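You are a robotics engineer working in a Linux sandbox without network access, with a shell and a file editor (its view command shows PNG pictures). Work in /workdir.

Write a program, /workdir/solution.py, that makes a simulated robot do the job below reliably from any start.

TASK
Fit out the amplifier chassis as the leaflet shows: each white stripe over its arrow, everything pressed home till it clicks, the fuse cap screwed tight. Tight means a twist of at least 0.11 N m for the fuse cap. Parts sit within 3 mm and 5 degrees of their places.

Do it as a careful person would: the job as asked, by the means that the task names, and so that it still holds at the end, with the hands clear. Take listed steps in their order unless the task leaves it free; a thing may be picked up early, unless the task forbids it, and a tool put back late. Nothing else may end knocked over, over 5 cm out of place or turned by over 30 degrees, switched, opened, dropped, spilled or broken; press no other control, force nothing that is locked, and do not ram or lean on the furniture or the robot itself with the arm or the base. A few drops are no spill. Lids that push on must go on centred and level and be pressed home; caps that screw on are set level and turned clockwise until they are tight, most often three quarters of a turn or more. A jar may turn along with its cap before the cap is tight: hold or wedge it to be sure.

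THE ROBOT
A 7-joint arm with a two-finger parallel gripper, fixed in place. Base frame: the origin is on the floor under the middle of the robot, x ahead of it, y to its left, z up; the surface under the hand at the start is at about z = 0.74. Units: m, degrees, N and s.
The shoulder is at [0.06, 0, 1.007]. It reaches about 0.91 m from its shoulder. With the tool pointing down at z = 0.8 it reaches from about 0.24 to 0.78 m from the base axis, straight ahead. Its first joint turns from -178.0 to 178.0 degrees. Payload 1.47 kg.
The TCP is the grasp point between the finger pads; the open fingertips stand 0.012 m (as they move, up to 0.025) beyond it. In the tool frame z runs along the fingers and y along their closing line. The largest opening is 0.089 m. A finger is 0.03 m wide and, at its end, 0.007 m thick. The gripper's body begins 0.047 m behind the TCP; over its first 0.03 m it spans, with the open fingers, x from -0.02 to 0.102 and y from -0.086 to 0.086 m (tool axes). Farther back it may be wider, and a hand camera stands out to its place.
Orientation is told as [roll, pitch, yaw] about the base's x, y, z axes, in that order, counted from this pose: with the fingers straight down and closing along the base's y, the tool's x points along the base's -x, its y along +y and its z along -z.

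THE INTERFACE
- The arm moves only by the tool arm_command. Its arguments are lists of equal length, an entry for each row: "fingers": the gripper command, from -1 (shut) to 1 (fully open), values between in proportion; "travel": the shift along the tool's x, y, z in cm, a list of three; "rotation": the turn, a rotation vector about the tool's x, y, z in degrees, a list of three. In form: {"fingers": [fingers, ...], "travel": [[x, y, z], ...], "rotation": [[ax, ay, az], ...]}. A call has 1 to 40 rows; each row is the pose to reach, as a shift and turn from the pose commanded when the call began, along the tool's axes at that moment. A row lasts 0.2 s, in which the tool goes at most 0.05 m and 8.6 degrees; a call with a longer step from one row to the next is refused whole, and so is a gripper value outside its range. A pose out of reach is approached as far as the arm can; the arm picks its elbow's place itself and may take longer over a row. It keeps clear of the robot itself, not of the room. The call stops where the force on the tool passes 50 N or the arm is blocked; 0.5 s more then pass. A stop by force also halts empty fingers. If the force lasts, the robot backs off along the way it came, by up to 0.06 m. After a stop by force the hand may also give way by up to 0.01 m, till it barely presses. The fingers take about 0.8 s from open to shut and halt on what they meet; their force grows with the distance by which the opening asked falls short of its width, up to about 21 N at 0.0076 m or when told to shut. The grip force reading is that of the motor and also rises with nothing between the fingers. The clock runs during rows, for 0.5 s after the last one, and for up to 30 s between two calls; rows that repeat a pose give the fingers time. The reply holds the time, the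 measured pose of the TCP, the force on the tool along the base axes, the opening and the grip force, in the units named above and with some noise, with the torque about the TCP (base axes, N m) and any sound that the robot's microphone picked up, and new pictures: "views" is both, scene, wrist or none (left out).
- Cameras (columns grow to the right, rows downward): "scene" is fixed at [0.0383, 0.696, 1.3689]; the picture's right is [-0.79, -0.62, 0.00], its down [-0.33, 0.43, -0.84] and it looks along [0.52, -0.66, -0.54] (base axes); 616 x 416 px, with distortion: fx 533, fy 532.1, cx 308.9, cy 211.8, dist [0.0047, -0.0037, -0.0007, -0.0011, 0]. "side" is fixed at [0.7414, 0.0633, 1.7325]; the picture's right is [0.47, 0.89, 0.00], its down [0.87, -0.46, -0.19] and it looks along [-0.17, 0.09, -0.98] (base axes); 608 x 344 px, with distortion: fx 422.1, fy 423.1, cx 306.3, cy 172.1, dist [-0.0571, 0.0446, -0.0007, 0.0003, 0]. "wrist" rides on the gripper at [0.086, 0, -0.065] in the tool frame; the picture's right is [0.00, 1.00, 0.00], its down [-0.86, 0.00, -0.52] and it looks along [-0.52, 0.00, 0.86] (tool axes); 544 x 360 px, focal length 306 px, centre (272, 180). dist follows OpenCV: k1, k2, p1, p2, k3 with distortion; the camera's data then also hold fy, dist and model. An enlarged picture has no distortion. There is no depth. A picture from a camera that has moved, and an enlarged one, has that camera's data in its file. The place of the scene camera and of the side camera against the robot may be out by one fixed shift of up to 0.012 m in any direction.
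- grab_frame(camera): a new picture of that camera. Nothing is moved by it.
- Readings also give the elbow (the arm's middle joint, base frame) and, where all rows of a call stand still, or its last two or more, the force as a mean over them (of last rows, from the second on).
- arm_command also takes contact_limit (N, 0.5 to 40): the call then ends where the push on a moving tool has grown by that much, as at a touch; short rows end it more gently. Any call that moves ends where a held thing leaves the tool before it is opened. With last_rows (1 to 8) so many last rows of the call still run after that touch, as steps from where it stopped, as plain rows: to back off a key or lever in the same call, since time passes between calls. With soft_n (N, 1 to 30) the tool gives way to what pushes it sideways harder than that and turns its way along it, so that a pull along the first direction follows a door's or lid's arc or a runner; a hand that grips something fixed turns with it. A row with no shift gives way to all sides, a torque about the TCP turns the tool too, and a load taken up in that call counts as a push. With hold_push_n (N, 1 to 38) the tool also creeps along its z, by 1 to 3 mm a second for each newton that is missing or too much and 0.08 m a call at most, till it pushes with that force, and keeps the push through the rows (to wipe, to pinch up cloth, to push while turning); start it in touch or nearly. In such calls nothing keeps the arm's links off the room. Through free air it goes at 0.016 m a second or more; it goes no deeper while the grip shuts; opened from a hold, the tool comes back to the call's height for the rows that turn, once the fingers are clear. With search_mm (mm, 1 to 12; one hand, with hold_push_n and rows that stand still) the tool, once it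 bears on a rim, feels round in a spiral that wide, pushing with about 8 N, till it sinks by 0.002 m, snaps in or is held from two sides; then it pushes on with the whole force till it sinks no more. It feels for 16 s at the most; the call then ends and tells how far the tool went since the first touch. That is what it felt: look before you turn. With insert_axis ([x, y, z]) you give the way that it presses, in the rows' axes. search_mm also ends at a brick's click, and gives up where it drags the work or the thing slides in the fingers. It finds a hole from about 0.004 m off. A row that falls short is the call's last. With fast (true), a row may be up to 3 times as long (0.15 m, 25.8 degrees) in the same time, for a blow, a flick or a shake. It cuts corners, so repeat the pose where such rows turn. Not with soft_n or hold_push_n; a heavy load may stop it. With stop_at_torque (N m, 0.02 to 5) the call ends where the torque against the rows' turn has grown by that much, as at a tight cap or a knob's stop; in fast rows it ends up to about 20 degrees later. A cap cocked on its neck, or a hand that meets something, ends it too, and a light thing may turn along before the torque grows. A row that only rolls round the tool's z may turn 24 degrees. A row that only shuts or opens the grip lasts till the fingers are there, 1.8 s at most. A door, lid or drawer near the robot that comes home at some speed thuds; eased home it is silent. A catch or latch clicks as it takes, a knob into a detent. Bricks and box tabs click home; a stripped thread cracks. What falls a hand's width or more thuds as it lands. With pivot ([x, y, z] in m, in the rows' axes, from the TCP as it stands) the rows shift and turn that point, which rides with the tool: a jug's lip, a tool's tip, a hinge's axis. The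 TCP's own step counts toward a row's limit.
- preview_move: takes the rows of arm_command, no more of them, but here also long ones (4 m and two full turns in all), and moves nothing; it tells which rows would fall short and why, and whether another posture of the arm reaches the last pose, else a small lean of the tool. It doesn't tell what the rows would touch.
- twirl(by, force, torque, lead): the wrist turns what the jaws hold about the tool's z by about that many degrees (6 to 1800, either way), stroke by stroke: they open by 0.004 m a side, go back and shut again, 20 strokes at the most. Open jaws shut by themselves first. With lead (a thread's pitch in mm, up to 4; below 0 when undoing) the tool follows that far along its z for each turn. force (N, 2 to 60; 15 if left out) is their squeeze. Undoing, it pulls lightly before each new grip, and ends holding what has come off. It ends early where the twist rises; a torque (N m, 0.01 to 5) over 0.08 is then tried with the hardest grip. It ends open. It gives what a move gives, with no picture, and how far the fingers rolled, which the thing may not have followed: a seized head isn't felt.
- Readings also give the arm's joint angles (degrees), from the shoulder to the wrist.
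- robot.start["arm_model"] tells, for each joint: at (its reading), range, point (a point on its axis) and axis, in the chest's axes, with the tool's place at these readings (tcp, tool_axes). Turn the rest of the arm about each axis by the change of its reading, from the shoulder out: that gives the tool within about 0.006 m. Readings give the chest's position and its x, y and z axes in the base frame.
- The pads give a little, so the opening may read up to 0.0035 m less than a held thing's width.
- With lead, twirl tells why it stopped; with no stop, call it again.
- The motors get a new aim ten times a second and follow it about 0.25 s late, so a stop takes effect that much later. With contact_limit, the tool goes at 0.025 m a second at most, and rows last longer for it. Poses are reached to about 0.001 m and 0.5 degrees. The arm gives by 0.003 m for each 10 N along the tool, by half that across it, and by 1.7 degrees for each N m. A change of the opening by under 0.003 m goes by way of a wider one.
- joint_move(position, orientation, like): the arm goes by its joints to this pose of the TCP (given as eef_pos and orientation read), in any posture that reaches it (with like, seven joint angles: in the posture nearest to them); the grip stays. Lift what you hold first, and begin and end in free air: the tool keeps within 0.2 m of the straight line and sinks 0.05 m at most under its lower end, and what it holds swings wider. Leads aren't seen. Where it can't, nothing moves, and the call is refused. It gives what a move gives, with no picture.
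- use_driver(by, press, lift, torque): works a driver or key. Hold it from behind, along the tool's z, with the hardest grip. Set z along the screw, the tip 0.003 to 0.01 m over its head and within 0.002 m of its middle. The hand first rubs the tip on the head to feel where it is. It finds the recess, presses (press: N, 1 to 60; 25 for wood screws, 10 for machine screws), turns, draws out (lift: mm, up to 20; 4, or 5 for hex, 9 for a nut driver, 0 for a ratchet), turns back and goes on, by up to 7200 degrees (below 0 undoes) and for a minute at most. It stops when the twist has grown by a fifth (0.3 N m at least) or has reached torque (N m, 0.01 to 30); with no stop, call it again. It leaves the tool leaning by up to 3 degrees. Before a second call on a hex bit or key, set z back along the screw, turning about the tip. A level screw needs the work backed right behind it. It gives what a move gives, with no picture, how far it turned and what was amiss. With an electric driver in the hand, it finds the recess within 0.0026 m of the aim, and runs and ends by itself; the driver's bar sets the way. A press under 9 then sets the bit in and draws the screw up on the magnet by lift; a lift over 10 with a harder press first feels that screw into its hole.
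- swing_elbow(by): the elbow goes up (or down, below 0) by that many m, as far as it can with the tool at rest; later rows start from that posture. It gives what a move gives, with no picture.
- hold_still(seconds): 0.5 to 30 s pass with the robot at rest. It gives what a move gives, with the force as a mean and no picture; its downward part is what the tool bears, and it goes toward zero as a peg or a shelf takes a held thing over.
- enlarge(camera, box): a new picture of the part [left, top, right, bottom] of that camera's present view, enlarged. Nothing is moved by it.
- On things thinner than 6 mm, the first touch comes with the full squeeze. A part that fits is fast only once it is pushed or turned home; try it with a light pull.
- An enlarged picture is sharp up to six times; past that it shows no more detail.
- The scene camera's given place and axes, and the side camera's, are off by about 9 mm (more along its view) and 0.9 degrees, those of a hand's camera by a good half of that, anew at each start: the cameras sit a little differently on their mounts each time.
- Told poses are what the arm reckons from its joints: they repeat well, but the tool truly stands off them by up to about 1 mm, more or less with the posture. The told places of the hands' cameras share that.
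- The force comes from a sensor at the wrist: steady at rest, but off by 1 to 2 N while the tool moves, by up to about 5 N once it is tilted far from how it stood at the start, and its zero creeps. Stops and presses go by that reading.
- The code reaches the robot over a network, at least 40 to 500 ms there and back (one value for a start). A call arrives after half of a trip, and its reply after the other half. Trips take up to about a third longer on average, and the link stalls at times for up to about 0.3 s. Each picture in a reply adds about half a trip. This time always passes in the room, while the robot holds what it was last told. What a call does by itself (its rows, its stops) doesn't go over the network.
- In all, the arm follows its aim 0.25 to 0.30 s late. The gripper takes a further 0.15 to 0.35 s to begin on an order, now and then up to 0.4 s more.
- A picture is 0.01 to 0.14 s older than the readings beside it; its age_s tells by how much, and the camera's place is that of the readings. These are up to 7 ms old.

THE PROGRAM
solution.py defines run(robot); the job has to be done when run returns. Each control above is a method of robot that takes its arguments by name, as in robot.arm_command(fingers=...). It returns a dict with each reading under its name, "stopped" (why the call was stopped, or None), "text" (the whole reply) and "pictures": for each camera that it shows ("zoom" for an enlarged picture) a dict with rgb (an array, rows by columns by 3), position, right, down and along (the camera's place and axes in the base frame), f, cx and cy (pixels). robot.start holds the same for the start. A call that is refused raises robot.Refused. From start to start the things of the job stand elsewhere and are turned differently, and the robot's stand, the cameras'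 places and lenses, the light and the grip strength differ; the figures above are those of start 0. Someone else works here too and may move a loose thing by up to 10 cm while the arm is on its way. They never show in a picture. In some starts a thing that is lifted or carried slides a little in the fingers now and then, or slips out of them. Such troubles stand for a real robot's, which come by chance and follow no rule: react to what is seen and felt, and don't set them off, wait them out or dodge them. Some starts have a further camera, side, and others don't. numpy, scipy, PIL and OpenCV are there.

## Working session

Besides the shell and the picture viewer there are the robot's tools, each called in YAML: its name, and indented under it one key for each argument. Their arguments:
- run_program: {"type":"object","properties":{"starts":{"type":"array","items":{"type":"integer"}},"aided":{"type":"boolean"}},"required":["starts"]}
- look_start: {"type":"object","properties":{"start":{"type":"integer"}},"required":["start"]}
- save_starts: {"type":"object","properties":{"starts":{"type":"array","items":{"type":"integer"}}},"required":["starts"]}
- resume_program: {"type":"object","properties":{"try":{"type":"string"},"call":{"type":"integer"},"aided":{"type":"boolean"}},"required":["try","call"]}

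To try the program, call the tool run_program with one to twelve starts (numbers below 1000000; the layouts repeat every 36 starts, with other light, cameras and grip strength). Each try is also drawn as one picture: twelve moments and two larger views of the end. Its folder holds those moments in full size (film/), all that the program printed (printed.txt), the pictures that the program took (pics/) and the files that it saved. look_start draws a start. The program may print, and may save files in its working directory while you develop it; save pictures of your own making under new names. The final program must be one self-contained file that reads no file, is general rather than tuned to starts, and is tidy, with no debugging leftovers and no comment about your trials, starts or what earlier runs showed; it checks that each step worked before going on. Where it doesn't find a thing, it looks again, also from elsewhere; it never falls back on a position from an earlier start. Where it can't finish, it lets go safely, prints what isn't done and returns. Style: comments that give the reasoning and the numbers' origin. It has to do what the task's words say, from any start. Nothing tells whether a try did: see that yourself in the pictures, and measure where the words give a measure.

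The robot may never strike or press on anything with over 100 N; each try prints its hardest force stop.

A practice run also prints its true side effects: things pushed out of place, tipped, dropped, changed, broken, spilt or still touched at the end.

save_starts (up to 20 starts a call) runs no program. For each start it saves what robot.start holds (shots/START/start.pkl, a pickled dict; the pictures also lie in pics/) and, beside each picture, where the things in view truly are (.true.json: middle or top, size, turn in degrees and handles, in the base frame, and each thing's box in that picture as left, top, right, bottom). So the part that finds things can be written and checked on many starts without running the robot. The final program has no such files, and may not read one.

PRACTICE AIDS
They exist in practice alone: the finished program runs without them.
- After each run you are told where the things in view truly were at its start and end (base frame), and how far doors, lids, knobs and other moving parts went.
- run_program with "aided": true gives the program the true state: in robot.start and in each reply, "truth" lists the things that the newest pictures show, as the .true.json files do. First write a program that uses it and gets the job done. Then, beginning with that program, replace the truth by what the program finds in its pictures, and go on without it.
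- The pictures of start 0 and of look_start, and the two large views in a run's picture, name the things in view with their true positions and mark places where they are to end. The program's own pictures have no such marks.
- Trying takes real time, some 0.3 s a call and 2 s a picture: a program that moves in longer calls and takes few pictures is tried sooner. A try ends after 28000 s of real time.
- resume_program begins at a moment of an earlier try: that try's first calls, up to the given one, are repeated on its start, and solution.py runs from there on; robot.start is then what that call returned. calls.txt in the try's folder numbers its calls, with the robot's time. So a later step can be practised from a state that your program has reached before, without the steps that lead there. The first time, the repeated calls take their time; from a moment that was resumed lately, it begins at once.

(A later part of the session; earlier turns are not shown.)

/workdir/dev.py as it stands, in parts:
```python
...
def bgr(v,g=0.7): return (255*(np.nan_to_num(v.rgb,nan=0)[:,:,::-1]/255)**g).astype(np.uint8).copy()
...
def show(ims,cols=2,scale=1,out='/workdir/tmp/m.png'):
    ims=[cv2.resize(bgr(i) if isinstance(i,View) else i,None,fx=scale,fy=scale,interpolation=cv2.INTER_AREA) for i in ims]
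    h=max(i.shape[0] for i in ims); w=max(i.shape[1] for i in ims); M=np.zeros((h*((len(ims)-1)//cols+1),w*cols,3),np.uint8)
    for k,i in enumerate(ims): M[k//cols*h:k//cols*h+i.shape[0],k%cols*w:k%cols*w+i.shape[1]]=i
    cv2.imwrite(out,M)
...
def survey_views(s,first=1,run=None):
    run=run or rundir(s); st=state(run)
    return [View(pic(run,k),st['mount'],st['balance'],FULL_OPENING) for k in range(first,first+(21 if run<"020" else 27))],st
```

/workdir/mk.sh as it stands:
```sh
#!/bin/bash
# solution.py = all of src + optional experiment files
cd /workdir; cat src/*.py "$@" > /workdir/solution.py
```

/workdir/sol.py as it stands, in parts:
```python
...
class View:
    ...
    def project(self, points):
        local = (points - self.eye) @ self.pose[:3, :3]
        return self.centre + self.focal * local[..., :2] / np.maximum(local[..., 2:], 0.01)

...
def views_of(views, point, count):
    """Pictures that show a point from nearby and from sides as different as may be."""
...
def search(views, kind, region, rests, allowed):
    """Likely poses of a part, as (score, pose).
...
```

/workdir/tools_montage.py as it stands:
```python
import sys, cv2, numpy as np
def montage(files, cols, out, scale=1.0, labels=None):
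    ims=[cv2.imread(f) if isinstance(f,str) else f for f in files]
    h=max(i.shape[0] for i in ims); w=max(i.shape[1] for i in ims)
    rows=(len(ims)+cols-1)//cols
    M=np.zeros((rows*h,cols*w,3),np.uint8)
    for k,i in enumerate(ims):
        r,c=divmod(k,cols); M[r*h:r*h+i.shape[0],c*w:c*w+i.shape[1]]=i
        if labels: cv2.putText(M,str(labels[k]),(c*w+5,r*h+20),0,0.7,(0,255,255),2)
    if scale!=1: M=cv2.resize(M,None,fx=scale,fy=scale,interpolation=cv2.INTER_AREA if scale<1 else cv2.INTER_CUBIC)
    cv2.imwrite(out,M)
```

run_program:
  starts: [2,3,9,1,13,8,0,6,18]
  aided: true

```text
start 2: the program ran to its end; ended at 915 s after 449 calls; force stops 0; side effects: none; picture: runs/031_start2/film.png
truly, at the start (base frame, m): amplifier chassis middle [0.58, -0.18, 0.798], turned -86.0 degrees; fuse middle [0.419, 0.048, 0.759], turned 87.0 degrees; short valve middle [0.42, -0.301, 0.776], turned -83.0 degrees; short valve middle [0.408, 0.165, 0.776], turned -39.0 degrees; tall valve middle [0.365, -0.037, 0.756], turned -42.0 degrees; tall valve middle [0.415, -0.167, 0.756], turned 3.0 degrees; rectifier valve middle [0.395, -0.094, 0.755], turned 118.0 degrees; capacitor can middle [0.612, -0.495, 0.757], turned 176.0 degrees; valve shield middle [0.331, -0.307, 0.779], turned -57.0 degrees; fuse cap middle [0.325, 0.118, 0.752], turned 74.0 degrees; valve stand middle [0.519, 0.043, 0.749], turned -93.0 degrees; blue power lead middle [0.445, 0.231, 0.742]; blue power plug middle [0.558, 0.205, 0.746], turned -90.0 degrees
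truly, at the end (base frame, m): amplifier chassis middle [0.58, -0.18, 0.798], turned -86.0 degrees; fuse middle [0.491, 0.027, 0.774], turned 75.0 degrees; short valve middle [0.42, -0.301, 0.776], turned -83.0 degrees; short valve middle [0.408, 0.165, 0.776], turned -39.0 degrees; tall valve middle [0.365, -0.037, 0.756], turned -42.0 degrees; tall valve middle [0.415, -0.167, 0.756], turned 3.0 degrees; rectifier valve middle [0.395, -0.094, 0.755], turned 118.0 degrees; capacitor can middle [0.612, -0.495, 0.757], turned 176.0 degrees; valve shield middle [0.331, -0.307, 0.779], turned -57.0 degrees; fuse cap middle [0.325, 0.118, 0.752], turned 74.0 degrees; valve stand middle [0.519, 0.043, 0.749], turned -93.0 degrees; valve stand middle [0.548, -0.402, 0.749], turned -92.0 degrees; blue power lead middle [0.445, 0.231, 0.742]; blue power plug middle [0.558, 0.205, 0.746], turned -90.0 degrees; leaflet middle [0.826, -0.196, 0.873], turned -98.0 degrees; blue power plug middle [0.558, 0.257, 0.746], turned -90.0 degrees
calls 449 pics 211 cpu 221 ['79:the fuse slipped out of the fingers', '139:the fuse is not where it was thought to be', '200:the fuse is not where it was thought to be', '264:the fuse is not where it was thought to be', '326:the fuse is not where it was thought to be', '387:the fuse is not where it was thought to be', '449:the fuse is not where it was thought to be']

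start 3: the program ran to its end; ended at 788 s after 446 calls; force stops 0; side effects: none; picture: runs/031_start3/film.png
truly, at the start (base frame, m): amplifier chassis middle [0.602, 0.298, 0.798], turned -43.0 degrees; fuse middle [0.294, 0.35, 0.759], turned 136.0 degrees; short valve middle [0.593, -0.044, 0.776], turned 148.0 degrees; short valve middle [0.474, 0.244, 0.776], turned 73.0 degrees; tall valve middle [0.388, 0.281, 0.756], turned -173.0 degrees; tall valve middle [0.771, 0.03, 0.756], turned -137.0 degrees; rectifier valve middle [0.45, 0.099, 0.756], turned -138.0 degrees; capacitor can middle [0.528, 0.158, 0.757], turned 1.0 degrees; valve shield middle [0.525, 0.02, 0.779], turned 11.0 degrees; fuse cap middle [0.342, 0.506, 0.752], turned 26.0 degrees
truly, at the end (base frame, m): amplifier chassis middle [0.602, 0.298, 0.798], turned -43.0 degrees; fuse middle [0.331, 0.374, 0.774], turned 129.0 degrees; short valve middle [0.593, -0.044, 0.776], turned 148.0 degrees; short valve middle [0.474, 0.244, 0.776], turned 73.0 degrees; tall valve middle [0.388, 0.281, 0.756], turned -173.0 degrees; tall valve middle [0.771, 0.03, 0.756], turned -137.0 degrees; rectifier valve middle [0.45, 0.099, 0.756], turned -138.0 degrees; capacitor can middle [0.528, 0.158, 0.757], turned 1.0 degrees; valve shield middle [0.525, 0.02, 0.779], turned 11.0 degrees; fuse cap middle [0.342, 0.506, 0.752], turned 26.0 degrees; leaflet middle [0.779, 0.497, 0.873], turned -39.0 degrees; valve stand middle [0.71, 0.11, 0.749], turned -45.0 degrees; valve stand middle [0.363, 0.422, 0.749], turned -44.0 degrees
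calls 446 pics 212 cpu 239 ['80:the fuse slipped out of the fingers', '142:the fuse is not where it was thought to be', '203:the fuse is not where it was thought to be', '263:the fuse is not where it was thought to be', '323:the fuse is not where it was thought to be', '386:the fuse is not where it was thought to be', '446:the fuse cannot be moved in any way']

start 9: the program ran to its end; ended at 299 s after 155 calls; force stops 0; side effects: none; picture: runs/031_start9/film.png
truly, at the start (base frame, m): amplifier chassis middle [0.465, 0.327, 0.798], turned -45.0 degrees; short valve middle [0.467, 0.01, 0.776], turned 41.0 degrees; short valve middle [0.343, 0.166, 0.776], turned -111.0 degrees; tall valve middle [0.314, 0.245, 0.756], turned -10.0 degrees; tall valve middle [0.775, 0.256, 0.756], turned 165.0 degrees; rectifier valve middle [0.508, 0.465, 0.756], turned 55.0 degrees; capacitor can middle [0.465, 0.129, 0.757], turned 147.0 degrees; valve shield middle [0.391, 0.095, 0.779], turned -106.0 degrees; fuse cap middle [0.254, 0.297, 0.752], turned 110.0 degrees; valve stand middle [0.588, 0.129, 0.749], turned -45.0 degrees; valve stand middle [0.244, 0.4, 0.749], turned -46.0 degrees
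truly, at the end (base frame, m): amplifier chassis middle [0.465, 0.327, 0.798], turned -45.0 degrees; fuse middle [0.411, 0.45, 0.815], turned -168.0 degrees; short valve middle [0.467, 0.01, 0.776], turned 41.0 degrees; short valve middle [0.343, 0.166, 0.776], turned -111.0 degrees; tall valve middle [0.314, 0.245, 0.756], turned -10.0 degrees; tall valve middle [0.775, 0.256, 0.756], turned 165.0 degrees; rectifier valve middle [0.508, 0.465, 0.756], turned 55.0 degrees; capacitor can middle [0.465, 0.129, 0.757], turned 147.0 degrees; valve shield middle [0.391, 0.095, 0.779], turned -106.0 degrees; fuse cap middle [0.254, 0.297, 0.752], turned 110.0 degrees; valve stand middle [0.244, 0.4, 0.749], turned -46.0 degrees; leaflet middle [0.653, 0.559, 0.873], turned -41.0 degrees; blue power plug middle [0.179, 0.61, 0.746], turned -45.0 degrees; blue power plug middle [0.142, 0.647, 0.746], turned -45.0 degrees; blue power lead middle [0.081, 0.549, 0.742]; red patch plug middle [0.097, 0.685, 0.747], turned -45.0 degrees
calls 155 pics 66 cpu 82 ['78:the fuse slipped out of the fingers']

start 1: the program ran to its end; ended at 817 s after 466 calls; force stops 0; side effects: none; picture: runs/031_start1/film.png
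truly, at the start (base frame, m): amplifier chassis middle [0.517, -0.136, 0.798], turned -90.0 degrees; fuse middle [0.407, 0.081, 0.759], turned 90.0 degrees; short valve middle [0.359, -0.419, 0.776], turned 19.0 degrees; short valve middle [0.627, 0.153, 0.776], turned -107.0 degrees; tall valve middle [0.342, -0.069, 0.756], turned -87.0 degrees; tall valve middle [0.478, -0.451, 0.755], turned -91.0 degrees; rectifier valve middle [0.466, 0.154, 0.756], turned 84.0 degrees; capacitor can middle [0.477, -0.345, 0.787], turned -110.0 degrees; valve shield middle [0.342, -0.264, 0.779], turned -68.0 degrees; fuse cap middle [0.374, -0.126, 0.752], turned -119.0 degrees; valve stand middle [0.507, 0.081, 0.749], turned -90.0 degrees; blue power lead middle [0.445, 0.281, 0.742]; blue power plug middle [0.558, 0.255, 0.746], turned -90.0 degrees; blue power plug middle [0.558, 0.307, 0.746], turned -90.0 degrees; red patch lead middle [0.427, 0.392, 0.743]; red patch plug middle [0.553, 0.366, 0.747], turned -90.0 degrees
truly, at the end (base frame, m): amplifier chassis middle [0.517, -0.136, 0.798], turned -90.0 degrees; fuse middle [0.566, -0.011, 0.815], turned 29.0 degrees; short valve middle [0.359, -0.419, 0.776], turned 19.0 degrees; short valve middle [0.627, 0.153, 0.776], turned -107.0 degrees; tall valve middle [0.342, -0.069, 0.756], turned -87.0 degrees; tall valve middle [0.478, -0.451, 0.755], turned -91.0 degrees; rectifier valve middle [0.466, 0.154, 0.756], turned 84.0 degrees; capacitor can middle [0.477, -0.345, 0.787], turned -110.0 degrees; valve shield middle [0.342, -0.264, 0.779], turned -68.0 degrees; fuse cap middle [0.405, -0.138, 0.752], turned 85.0 degrees; valve stand middle [0.477, -0.345, 0.749], turned -88.0 degrees; valve stand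 middle [0.507, 0.081, 0.749], turned -90.0 degrees; leaflet middle [0.844, -0.094, 0.873], turned -100.0 degrees
calls 466 pics 220 cpu 246 ['101:the fuse cap slipped out of the fingers', '164:the fuse cap has moved', '224:the fuse cap is not where it was thought to be', '284:the fuse cap is not where it was thought to be', '345:the fuse cap is not where it was thought to be', '406:the fuse cap is not where it was thought to be', '466:the fuse cap is not where it was thought to be']

start 13: the program ran to its end; ended at 435 s after 195 calls; force stops 0; side effects: none; picture: runs/031_start13/film.png
truly, at the start (base frame, m): amplifier chassis middle [0.515, -0.198, 0.798], turned -94.0 degrees; fuse middle [0.38, 0.072, 0.759], turned 86.0 degrees; short valve middle [0.336, -0.216, 0.776], turned -62.0 degrees; short valve middle [0.334, -0.005, 0.776], turned -100.0 degrees; tall valve middle [0.356, 0.136, 0.756], turned -94.0 degrees; tall valve middle [0.518, -0.524, 0.756], turned 175.0 degrees; rectifier valve middle [0.355, -0.129, 0.756], turned -66.0 degrees; capacitor can middle [0.267, -0.491, 0.757], turned 156.0 degrees; valve shield middle [0.346, -0.297, 0.779], turned -65.0 degrees; fuse cap middle [0.356, -0.052, 0.752], turned 8.0 degrees; valve stand middle [0.44, -0.42, 0.749], turned -96.0 degrees
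truly, at the end (base frame, m): amplifier chassis middle [0.515, -0.198, 0.798], turned -94.0 degrees; short valve middle [0.336, -0.216, 0.776], turned -62.0 degrees; short valve middle [0.334, -0.005, 0.776], turned -100.0 degrees; tall valve middle [0.356, 0.136, 0.756], turned -94.0 degrees; tall valve middle [0.518, -0.524, 0.756], turned 175.0 degrees; rectifier valve middle [0.355, -0.129, 0.756], turned -66.0 degrees; capacitor can middle [0.267, -0.491, 0.757], turned 156.0 degrees; valve shield middle [0.346, -0.297, 0.779], turned -65.0 degrees; fuse cap middle [0.572, -0.076, 0.823], turned 102.0 degrees; leaflet middle [0.734, -0.198, 0.873], turned -89.0 degrees; valve stand middle [0.479, 0.066, 0.749], turned -94.0 degrees; blue power plug middle [0.508, 0.205, 0.746], turned -90.0 degrees; blue power plug middle [0.508, 0.257, 0.746], turned -90.0 degrees; blue power lead middle [0.395, 0.231, 0.742]; valve stand middle [0.44, -0.42, 0.749], turned -96.0 degrees; red patch plug middle [0.503, 0.316, 0.747], turned -90.0 degrees
calls 195 pics 73 cpu 76 ['111:the fuse cap slipped out of the fingers']

start 8: the program ran to its end; ended at 888 s after 407 calls; force stops 0; side effects: none; picture: runs/031_start8/film.png
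truly, at the start (base frame, m): amplifier chassis middle [0.534, 0.36, 0.798], turned -44.0 degrees; fuse middle [0.266, 0.38, 0.759], turned 135.0 degrees; short valve middle [0.432, 0.237, 0.776], turned 141.0 degrees; short valve middle [0.304, 0.541, 0.776], turned -60.0 degrees; tall valve middle [0.23, 0.501, 0.756], turned 176.0 degrees; tall valve middle [0.794, 0.233, 0.756], turned 23.0 degrees; rectifier valve middle [0.186, 0.451, 0.755], turned -174.0 degrees; capacitor can middle [0.507, 0.093, 0.757], turned -53.0 degrees; valve shield middle [0.433, 0.154, 0.779], turned -29.0 degrees; fuse cap middle [0.329, 0.305, 0.752], turned 147.0 degrees; valve stand middle [0.337, 0.451, 0.749], turned -45.0 degrees
truly, at the end (base frame, m): amplifier chassis middle [0.534, 0.36, 0.798], turned -44.0 degrees; fuse middle [0.478, 0.482, 0.815], turned 62.0 degrees; short valve middle [0.432, 0.237, 0.776], turned 141.0 degrees; short valve middle [0.304, 0.541, 0.776], turned -60.0 degrees; tall valve middle [0.23, 0.501, 0.756], turned 176.0 degrees; tall valve middle [0.794, 0.233, 0.756], turned 23.0 degrees; rectifier valve middle [0.186, 0.451, 0.755], turned -174.0 degrees; capacitor can middle [0.507, 0.093, 0.757], turned -53.0 degrees; valve shield middle [0.433, 0.154, 0.779], turned -29.0 degrees; fuse cap middle [0.341, 0.358, 0.752], turned 108.0 degrees; valve stand middle [0.337, 0.451, 0.749], turned -45.0 degrees; blue power lead middle [0.151, 0.549, 0.742]; blue power plug middle [0.249, 0.61, 0.746], turned -45.0 degrees; blue power plug middle [0.213, 0.647, 0.746], turned -45.0 degrees; valve stand middle [0.659, 0.129, 0.749], turned -45.0 degrees; red patch plug middle [0.168, 0.685, 0.747], turned -45.0 degrees
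calls 407 pics 161 cpu 192 ['101:the fuse cap slipped out of the fingers', '162:the fuse cap is not where it was thought to be', '223:the fuse cap is not where it was thought to be', '282:the fuse cap is not where it was thought to be', '400:the fuse cap did not go into the thread', '406:the fuse cap did not go into the mat', '407:the fuse cap slipped out of the fingers']

start 0: the program ran to its end; ended at 886 s after 464 calls; force stops 0; side effects: none; picture: runs/031_start0/film.png
truly, at the start (base frame, m): amplifier chassis middle [0.56, 0.103, 0.798], turned -90.0 degrees; fuse middle [0.42, 0.318, 0.759], turned 87.0 degrees; short valve middle [0.434, -0.044, 0.755], turned -2.0 degrees; short valve middle [0.37, 0.227, 0.776], turned 93.0 degrees; tall valve middle [0.712, 0.389, 0.756], turned -100.0 degrees; tall valve middle [0.354, -0.148, 0.755], turned 87.0 degrees; rectifier valve middle [0.706, 0.042, 0.756], turned -5.0 degrees; capacitor can middle [0.554, -0.14, 0.787], turned -114.0 degrees; valve shield middle [0.38, 0.097, 0.779], turned 4.0 degrees; fuse cap middle [0.439, 0.019, 0.752], turned -149.0 degrees; valve stand middle [0.554, -0.14, 0.749], turned -92.0 degrees; valve stand middle [0.52, 0.313, 0.749], turned -93.0 degrees
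truly, at the end (base frame, m): amplifier chassis middle [0.56, 0.103, 0.798], turned -90.0 degrees; fuse middle [0.609, 0.228, 0.815], turned 30.0 degrees; short valve middle [0.434, -0.044, 0.755], turned -2.0 degrees; short valve middle [0.305, 0.22, 0.755], turned 102.0 degrees; tall valve middle [0.712, 0.389, 0.756], turned -100.0 degrees; tall valve middle [0.354, -0.148, 0.755], turned 87.0 degrees; rectifier valve middle [0.706, 0.042, 0.756], turned -5.0 degrees; capacitor can middle [0.554, -0.14, 0.787], turned -114.0 degrees; valve shield middle [0.451, 0.201, 0.76], turned 7.0 degrees; fuse cap middle [0.439, 0.019, 0.752], turned -149.0 degrees; valve stand middle [0.52, 0.313, 0.749], turned -93.0 degrees; leaflet middle [0.857, 0.069, 0.873], turned -90.0 degrees; valve stand middle [0.554, -0.14, 0.749], turned -92.0 degrees; blue power plug middle [0.558, 0.505, 0.746], turned -90.0 degrees
calls 464 pics 219 cpu 224 ['100:the shield slipped out of the fingers', '161:the shield is not where it was thought to be', '221:the shield is not where it was thought to be', '282:the shield is not where it was thought to be', '343:the shield is not where it was thought to be', '404:the shield is not where it was thought to be', '464:the shield is not where it was thought to be']

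start 6: the program ran to its end; ended at 813 s after 465 calls; force stops 0; side effects: none; picture: runs/031_start6/film.png
truly, at the start (base frame, m): amplifier chassis middle [0.622, -0.19, 0.798], turned -91.0 degrees; fuse middle [0.457, 0.031, 0.759], turned 90.0 degrees; short valve middle [0.596, -0.476, 0.776], turned -92.0 degrees; short valve middle [0.556, 0.12, 0.776], turned 161.0 degrees; tall valve middle [0.41, -0.222, 0.756], turned 26.0 degrees; tall valve middle [0.761, -0.437, 0.756], turned -83.0 degrees; rectifier valve middle [0.751, 0.018, 0.756], turned 93.0 degrees; capacitor can middle [0.442, -0.332, 0.757], turned 175.0 degrees; valve shield middle [0.485, -0.154, 0.779], turned -72.0 degrees; fuse cap middle [0.436, -0.092, 0.752], turned -143.0 degrees; valve stand middle [0.557, 0.031, 0.749], turned -90.0 degrees; blue power plug middle [0.608, 0.205, 0.746], turned -90.0 degrees; blue power lead middle [0.495, 0.231, 0.742]; leaflet middle [0.878, -0.124, 0.873], turned -95.0 degrees; blue power plug middle [0.608, 0.257, 0.746], turned -90.0 degrees
truly, at the end (base frame, m): amplifier chassis middle [0.622, -0.19, 0.798], turned -91.0 degrees; fuse middle [0.674, -0.066, 0.815], turned 29.0 degrees; short valve middle [0.596, -0.476, 0.776], turned -92.0 degrees; short valve middle [0.556, 0.12, 0.776], turned 161.0 degrees; tall valve middle [0.41, -0.222, 0.756], turned 26.0 degrees; tall valve middle [0.761, -0.437, 0.756], turned -83.0 degrees; rectifier valve middle [0.751, 0.018, 0.756], turned 93.0 degrees; capacitor can middle [0.442, -0.332, 0.757], turned 175.0 degrees; valve shield middle [0.468, -0.096, 0.76], turned 156.0 degrees; fuse cap middle [0.435, -0.091, 0.752], turned -143.0 degrees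; leaflet middle [0.878, -0.124, 0.873], turned -95.0 degrees; valve stand middle [0.557, 0.031, 0.749], turned -90.0 degrees; valve stand middle [0.557, -0.425, 0.749], turned -90.0 degrees; blue power plug middle [0.608, 0.205, 0.746], turned -90.0 degrees
calls 465 pics 218 cpu 227 ['99:the shield slipped out of the fingers', '161:the shield is not where it was thought to be', '222:the shield is not where it was thought to be', '284:the shield is not where it was thought to be', '343:the shield is not where it was thought to be', '404:the shield is not where it was thought to be', '465:the shield is not where it was thought to be']

start 18: the program ran to its end; ended at 804 s after 465 calls; force stops 0; side effects: none; picture: runs/031_start18/film.png
truly, at the start (base frame, m): amplifier chassis middle [0.571, 0.29, 0.798], turned -42.0 degrees; fuse middle [0.314, 0.356, 0.759], turned 131.0 degrees; short valve middle [0.555, 0.078, 0.776], turned -50.0 degrees; short valve middle [0.413, 0.145, 0.776], turned 19.0 degrees; tall valve middle [0.355, 0.245, 0.756], turned -134.0 degrees; tall valve middle [0.808, 0.205, 0.756], turned -137.0 degrees; rectifier valve middle [0.406, 0.559, 0.756], turned -44.0 degrees; capacitor can middle [0.483, 0.176, 0.757], turned -115.0 degrees; valve shield middle [0.481, 0.066, 0.779], turned 124.0 degrees; fuse cap middle [0.318, 0.453, 0.752], turned -12.0 degrees; blue power lead middle [0.187, 0.514, 0.742]; valve stand middle [0.389, 0.422, 0.749], turned -49.0 degrees; blue power plug middle [0.285, 0.575, 0.746], turned -45.0 degrees; red patch lead middle [0.096, 0.579, 0.743]; blue power plug middle [0.248, 0.611, 0.746], turned -45.0 degrees; red patch plug middle [0.203, 0.65, 0.747], turned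 -45.0 degrees
truly, at the end (base frame, m): amplifier chassis middle [0.571, 0.29, 0.798], turned -42.0 degrees; fuse middle [0.512, 0.411, 0.815], turned 70.0 degrees; short valve middle [0.555, 0.078, 0.776], turned -50.0 degrees; short valve middle [0.413, 0.145, 0.776], turned 19.0 degrees; tall valve middle [0.355, 0.245, 0.756], turned -134.0 degrees; tall valve middle [0.808, 0.205, 0.756], turned -137.0 degrees; rectifier valve middle [0.406, 0.559, 0.756], turned -44.0 degrees; capacitor can middle [0.476, 0.162, 0.757], turned -115.0 degrees; valve shield middle [0.504, 0.178, 0.781], turned -21.0 degrees; fuse cap middle [0.318, 0.453, 0.752], turned -12.0 degrees; leaflet middle [0.707, 0.487, 0.873], turned -44.0 degrees; valve stand middle [0.389, 0.422, 0.749], turned -49.0 degrees; valve stand middle [0.694, 0.093, 0.749], turned -45.0 degrees; blue power plug middle [0.285, 0.575, 0.746], turned -45.0 degrees
calls 465 pics 219 cpu 225 ['100:the shield slipped out of the fingers', '161:the shield is not where it was thought to be', '222:the shield is not where it was thought to be', '283:the shield is not where it was thought to be', '344:the shield is not where it was thought to be', '405:the shield is not where it was thought to be', '465:the shield is not where it was thought to be']
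```

```bash
cd /workdir; for s in 2 3 1 8 0; do echo "== $s"; grep -v "probe\|swing\|by_joints\|stock\|joint_move" runs/031_start$s/log.txt | sed -n '/DROP/,$p' | cut -c1-150 | head -$([ $s = 8 ] && echo 22 || echo 9); done; ./px <<'E'
from dev import *
ims=[]
for s,pt in ((2,(.491,.027,.774)),(3,(.331,.374,.774)),(1,(.405,-.138,.752)),(8,(.341,.358,.752)),(0,(.451,.201,.76)),(6,(.468,-.096,.76)),(18,(.504,.178,.781))):
    run='031_start%d'%s; k=int(re.search(r'p(\d+) DROP',open('runs/%s/log.txt'%run).read())[1])
    V,st=survey_views(s,k+1,run)
    for v in views_of(V,np.array(pt),4):
        u=v.project(np.array(pt)).round().astype(int); im=cv2.copyMakeBorder(bgr(v),60,60,60,60,0)
        ims.append(cv2.resize(im[u[1]+15:u[1]+105,u[0]+15:u[0]+105],None,fx=2,fy=2,interpolation=cv2.INTER_CUBIC))
show(ims,4)
E
```

```text
== 2
  76  177 p33 DROP fuse 1 [493.  28. 862.]
  79  182 p33 !! carry the fuse slipped out of the fingers
 135  268 p60    believed [('fuse', 5, [404.0, 163.0, 812.0])]
 139  296 p62 !! locate the fuse is not where it was thought to be
 195  380 p89    believed [('fuse', 3, [397.0, 161.0, 773.0])]
 200  418 p91 !! locate the fuse is not where it was thought to be
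 258  508 p118    believed [('fuse', 80, [405.0, -74.0, 755.0])]
 264  554 p121 !! locate the fuse is not where it was thought to be
 320  637 p148    believed [('fuse', 89, [599.0, -59.0, 797.0])]
== 3
  77  146 p33 DROP fuse 0 [334. 375. 849.]
  80  150 p33 !! carry the fuse slipped out of the fingers
 136  219 p60    believed [('fuse', 89, [462.0, 344.0, 797.0])]
 142  255 p63 !! locate the fuse is not where it was thought to be
 197  319 p90    believed [('fuse', 88, [462.0, 344.0, 797.0])]
 203  356 p93 !! locate the fuse is not where it was thought to be
 257  420 p120    believed [('fuse', 88, [375.0, 304.0, 757.0])]
 263  463 p123 !! locate the fuse is not where it was thought to be
 317  526 p150    believed [('fuse', 89, [402.0, 289.0, 756.0])]
== 1
  98  181 p39 DROP fuse cap 0 [ 407. -117.  853.]
 101  185 p39 !! carry the fuse cap slipped out of the fingers
 156  250 p66    believed [('fuse cap', 1, [406.0, -139.0, 749.0])]
 162  288 p69 locate fuse cap sc 0.34 0.31 ..0.37 err[  8.9 -20.6   0.5] tilt 89.9/90 dir -3.6 aligned [ 414. -159.  753.]
 162  288 p69 plan NONE 0
 162  288 p69 nudge 10.2 open 89 by 50 turn 20 lean 0
 164  295 p70 !! approach the fuse cap has moved
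 218  359 p97    believed [('fuse cap', 35, [406.0, -147.0, 749.0])]
 224  395 p100 !! locate the fuse cap is not where it was thought to be
== 8
  98  224 p39 DROP fuse cap 2 [424. 418. 878.]
 101  229 p39 !! carry the fuse cap slipped out of the fingers
 156  311 p66    believed [('fuse cap', 8, [466.0, 414.0, 808.0])]
 162  346 p69 !! locate the fuse cap is not where it was thought to be
 217  429 p96    believed [('fuse cap', 2, [229.0, 483.0, 755.0])]
 223  466 p99 !! locate the fuse cap is not where it was thought to be
 278  553 p126    believed [('fuse cap', 4, [782.0, 253.0, 756.0])]
 282  594 p128 !! locate the fuse cap is not where it was thought to be
 337  677 p155    believed [('fuse cap', 2, [466.0, 413.0, 808.0])]
 343  721 p158 locate fuse cap sc 0.38 0.41 ..0.41 err[ 1.  -0.1 -3.2] tilt 0.0/90 dir 11.0 aligned [467. 414. 807.]
 343  721 p158 plan 2.9 pick 2.7 lean 0 thread [478. 482. 813.]
 348  733 p159 approach share 0.25 [-0.9  0.2  0. ] err[ 0.1  0.1 -3.2] tilt 0.0/90 dir -22.7 open 12 miss [0.2 0.  0.2] [ 56.3  29.5 -12.6  99.8   8.
 350  737 p159 picked w 21.6
 352  743 p160 held err[ 0.9 -0.9 -3.5] tilt 0.2/90 dir 90.0
 352  743 p160 sight [-0.5 -0.   0. ] 
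 400  868 p160 !! put the fuse cap did not go into the thread
 400  868 p160 plan 7.0 pick 0.0 lean 0 mat [520. 187. 740.]
 402  875 p161 held err[-0.9 -0.  -2.3] tilt 0.1/90 dir 0.3
 402  875 p161 sight [0. 0. 0.] 
 406  885 p161 !! put the fuse cap did not go into the mat
 406  885 p161 plan 7.0 pick 0.0 lean 0 mat [348. 339. 740.]
 407  888 p161    arm_command ['stopped in row 12: the held thing left the tool; the commanded pose is now the measured one'] [47.7, 6.5, 2.0, 132.8, 
== 0
  97  209 p39 DROP shield 1 [438. 138. 877.]
 100  214 p39 !! carry the shield slipped out of the fingers
 155  291 p66    believed [('shield', 5, [524.0, 225.0, 775.0])]
 161  322 p69 !! locate the shield is not where it was thought to be
 215  398 p96    believed [('shield', 1, [525.0, 44.0, 774.0])]
 221  431 p99 !! locate the shield is not where it was thought to be
 276  508 p126    believed [('shield', 2, [523.0, 163.0, 776.0])]
 282  548 p129 !! locate the shield is not where it was thought to be
 337  625 p156    believed [('shield', 4, [524.0, 106.0, 775.0])]
```

View /workdir/tmp/m.png

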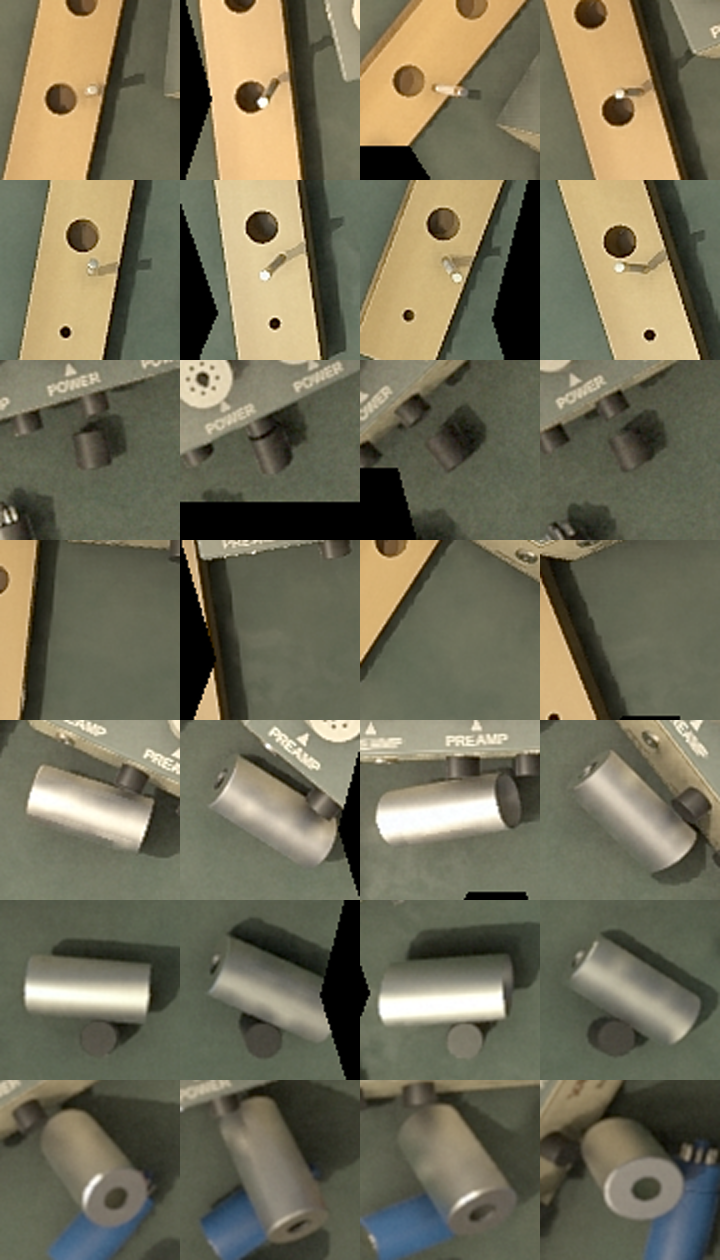

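```bash
cd /workdir; ./mk.sh exp/dbg.py; python -c "import solution"
```

```text
(no output)
```

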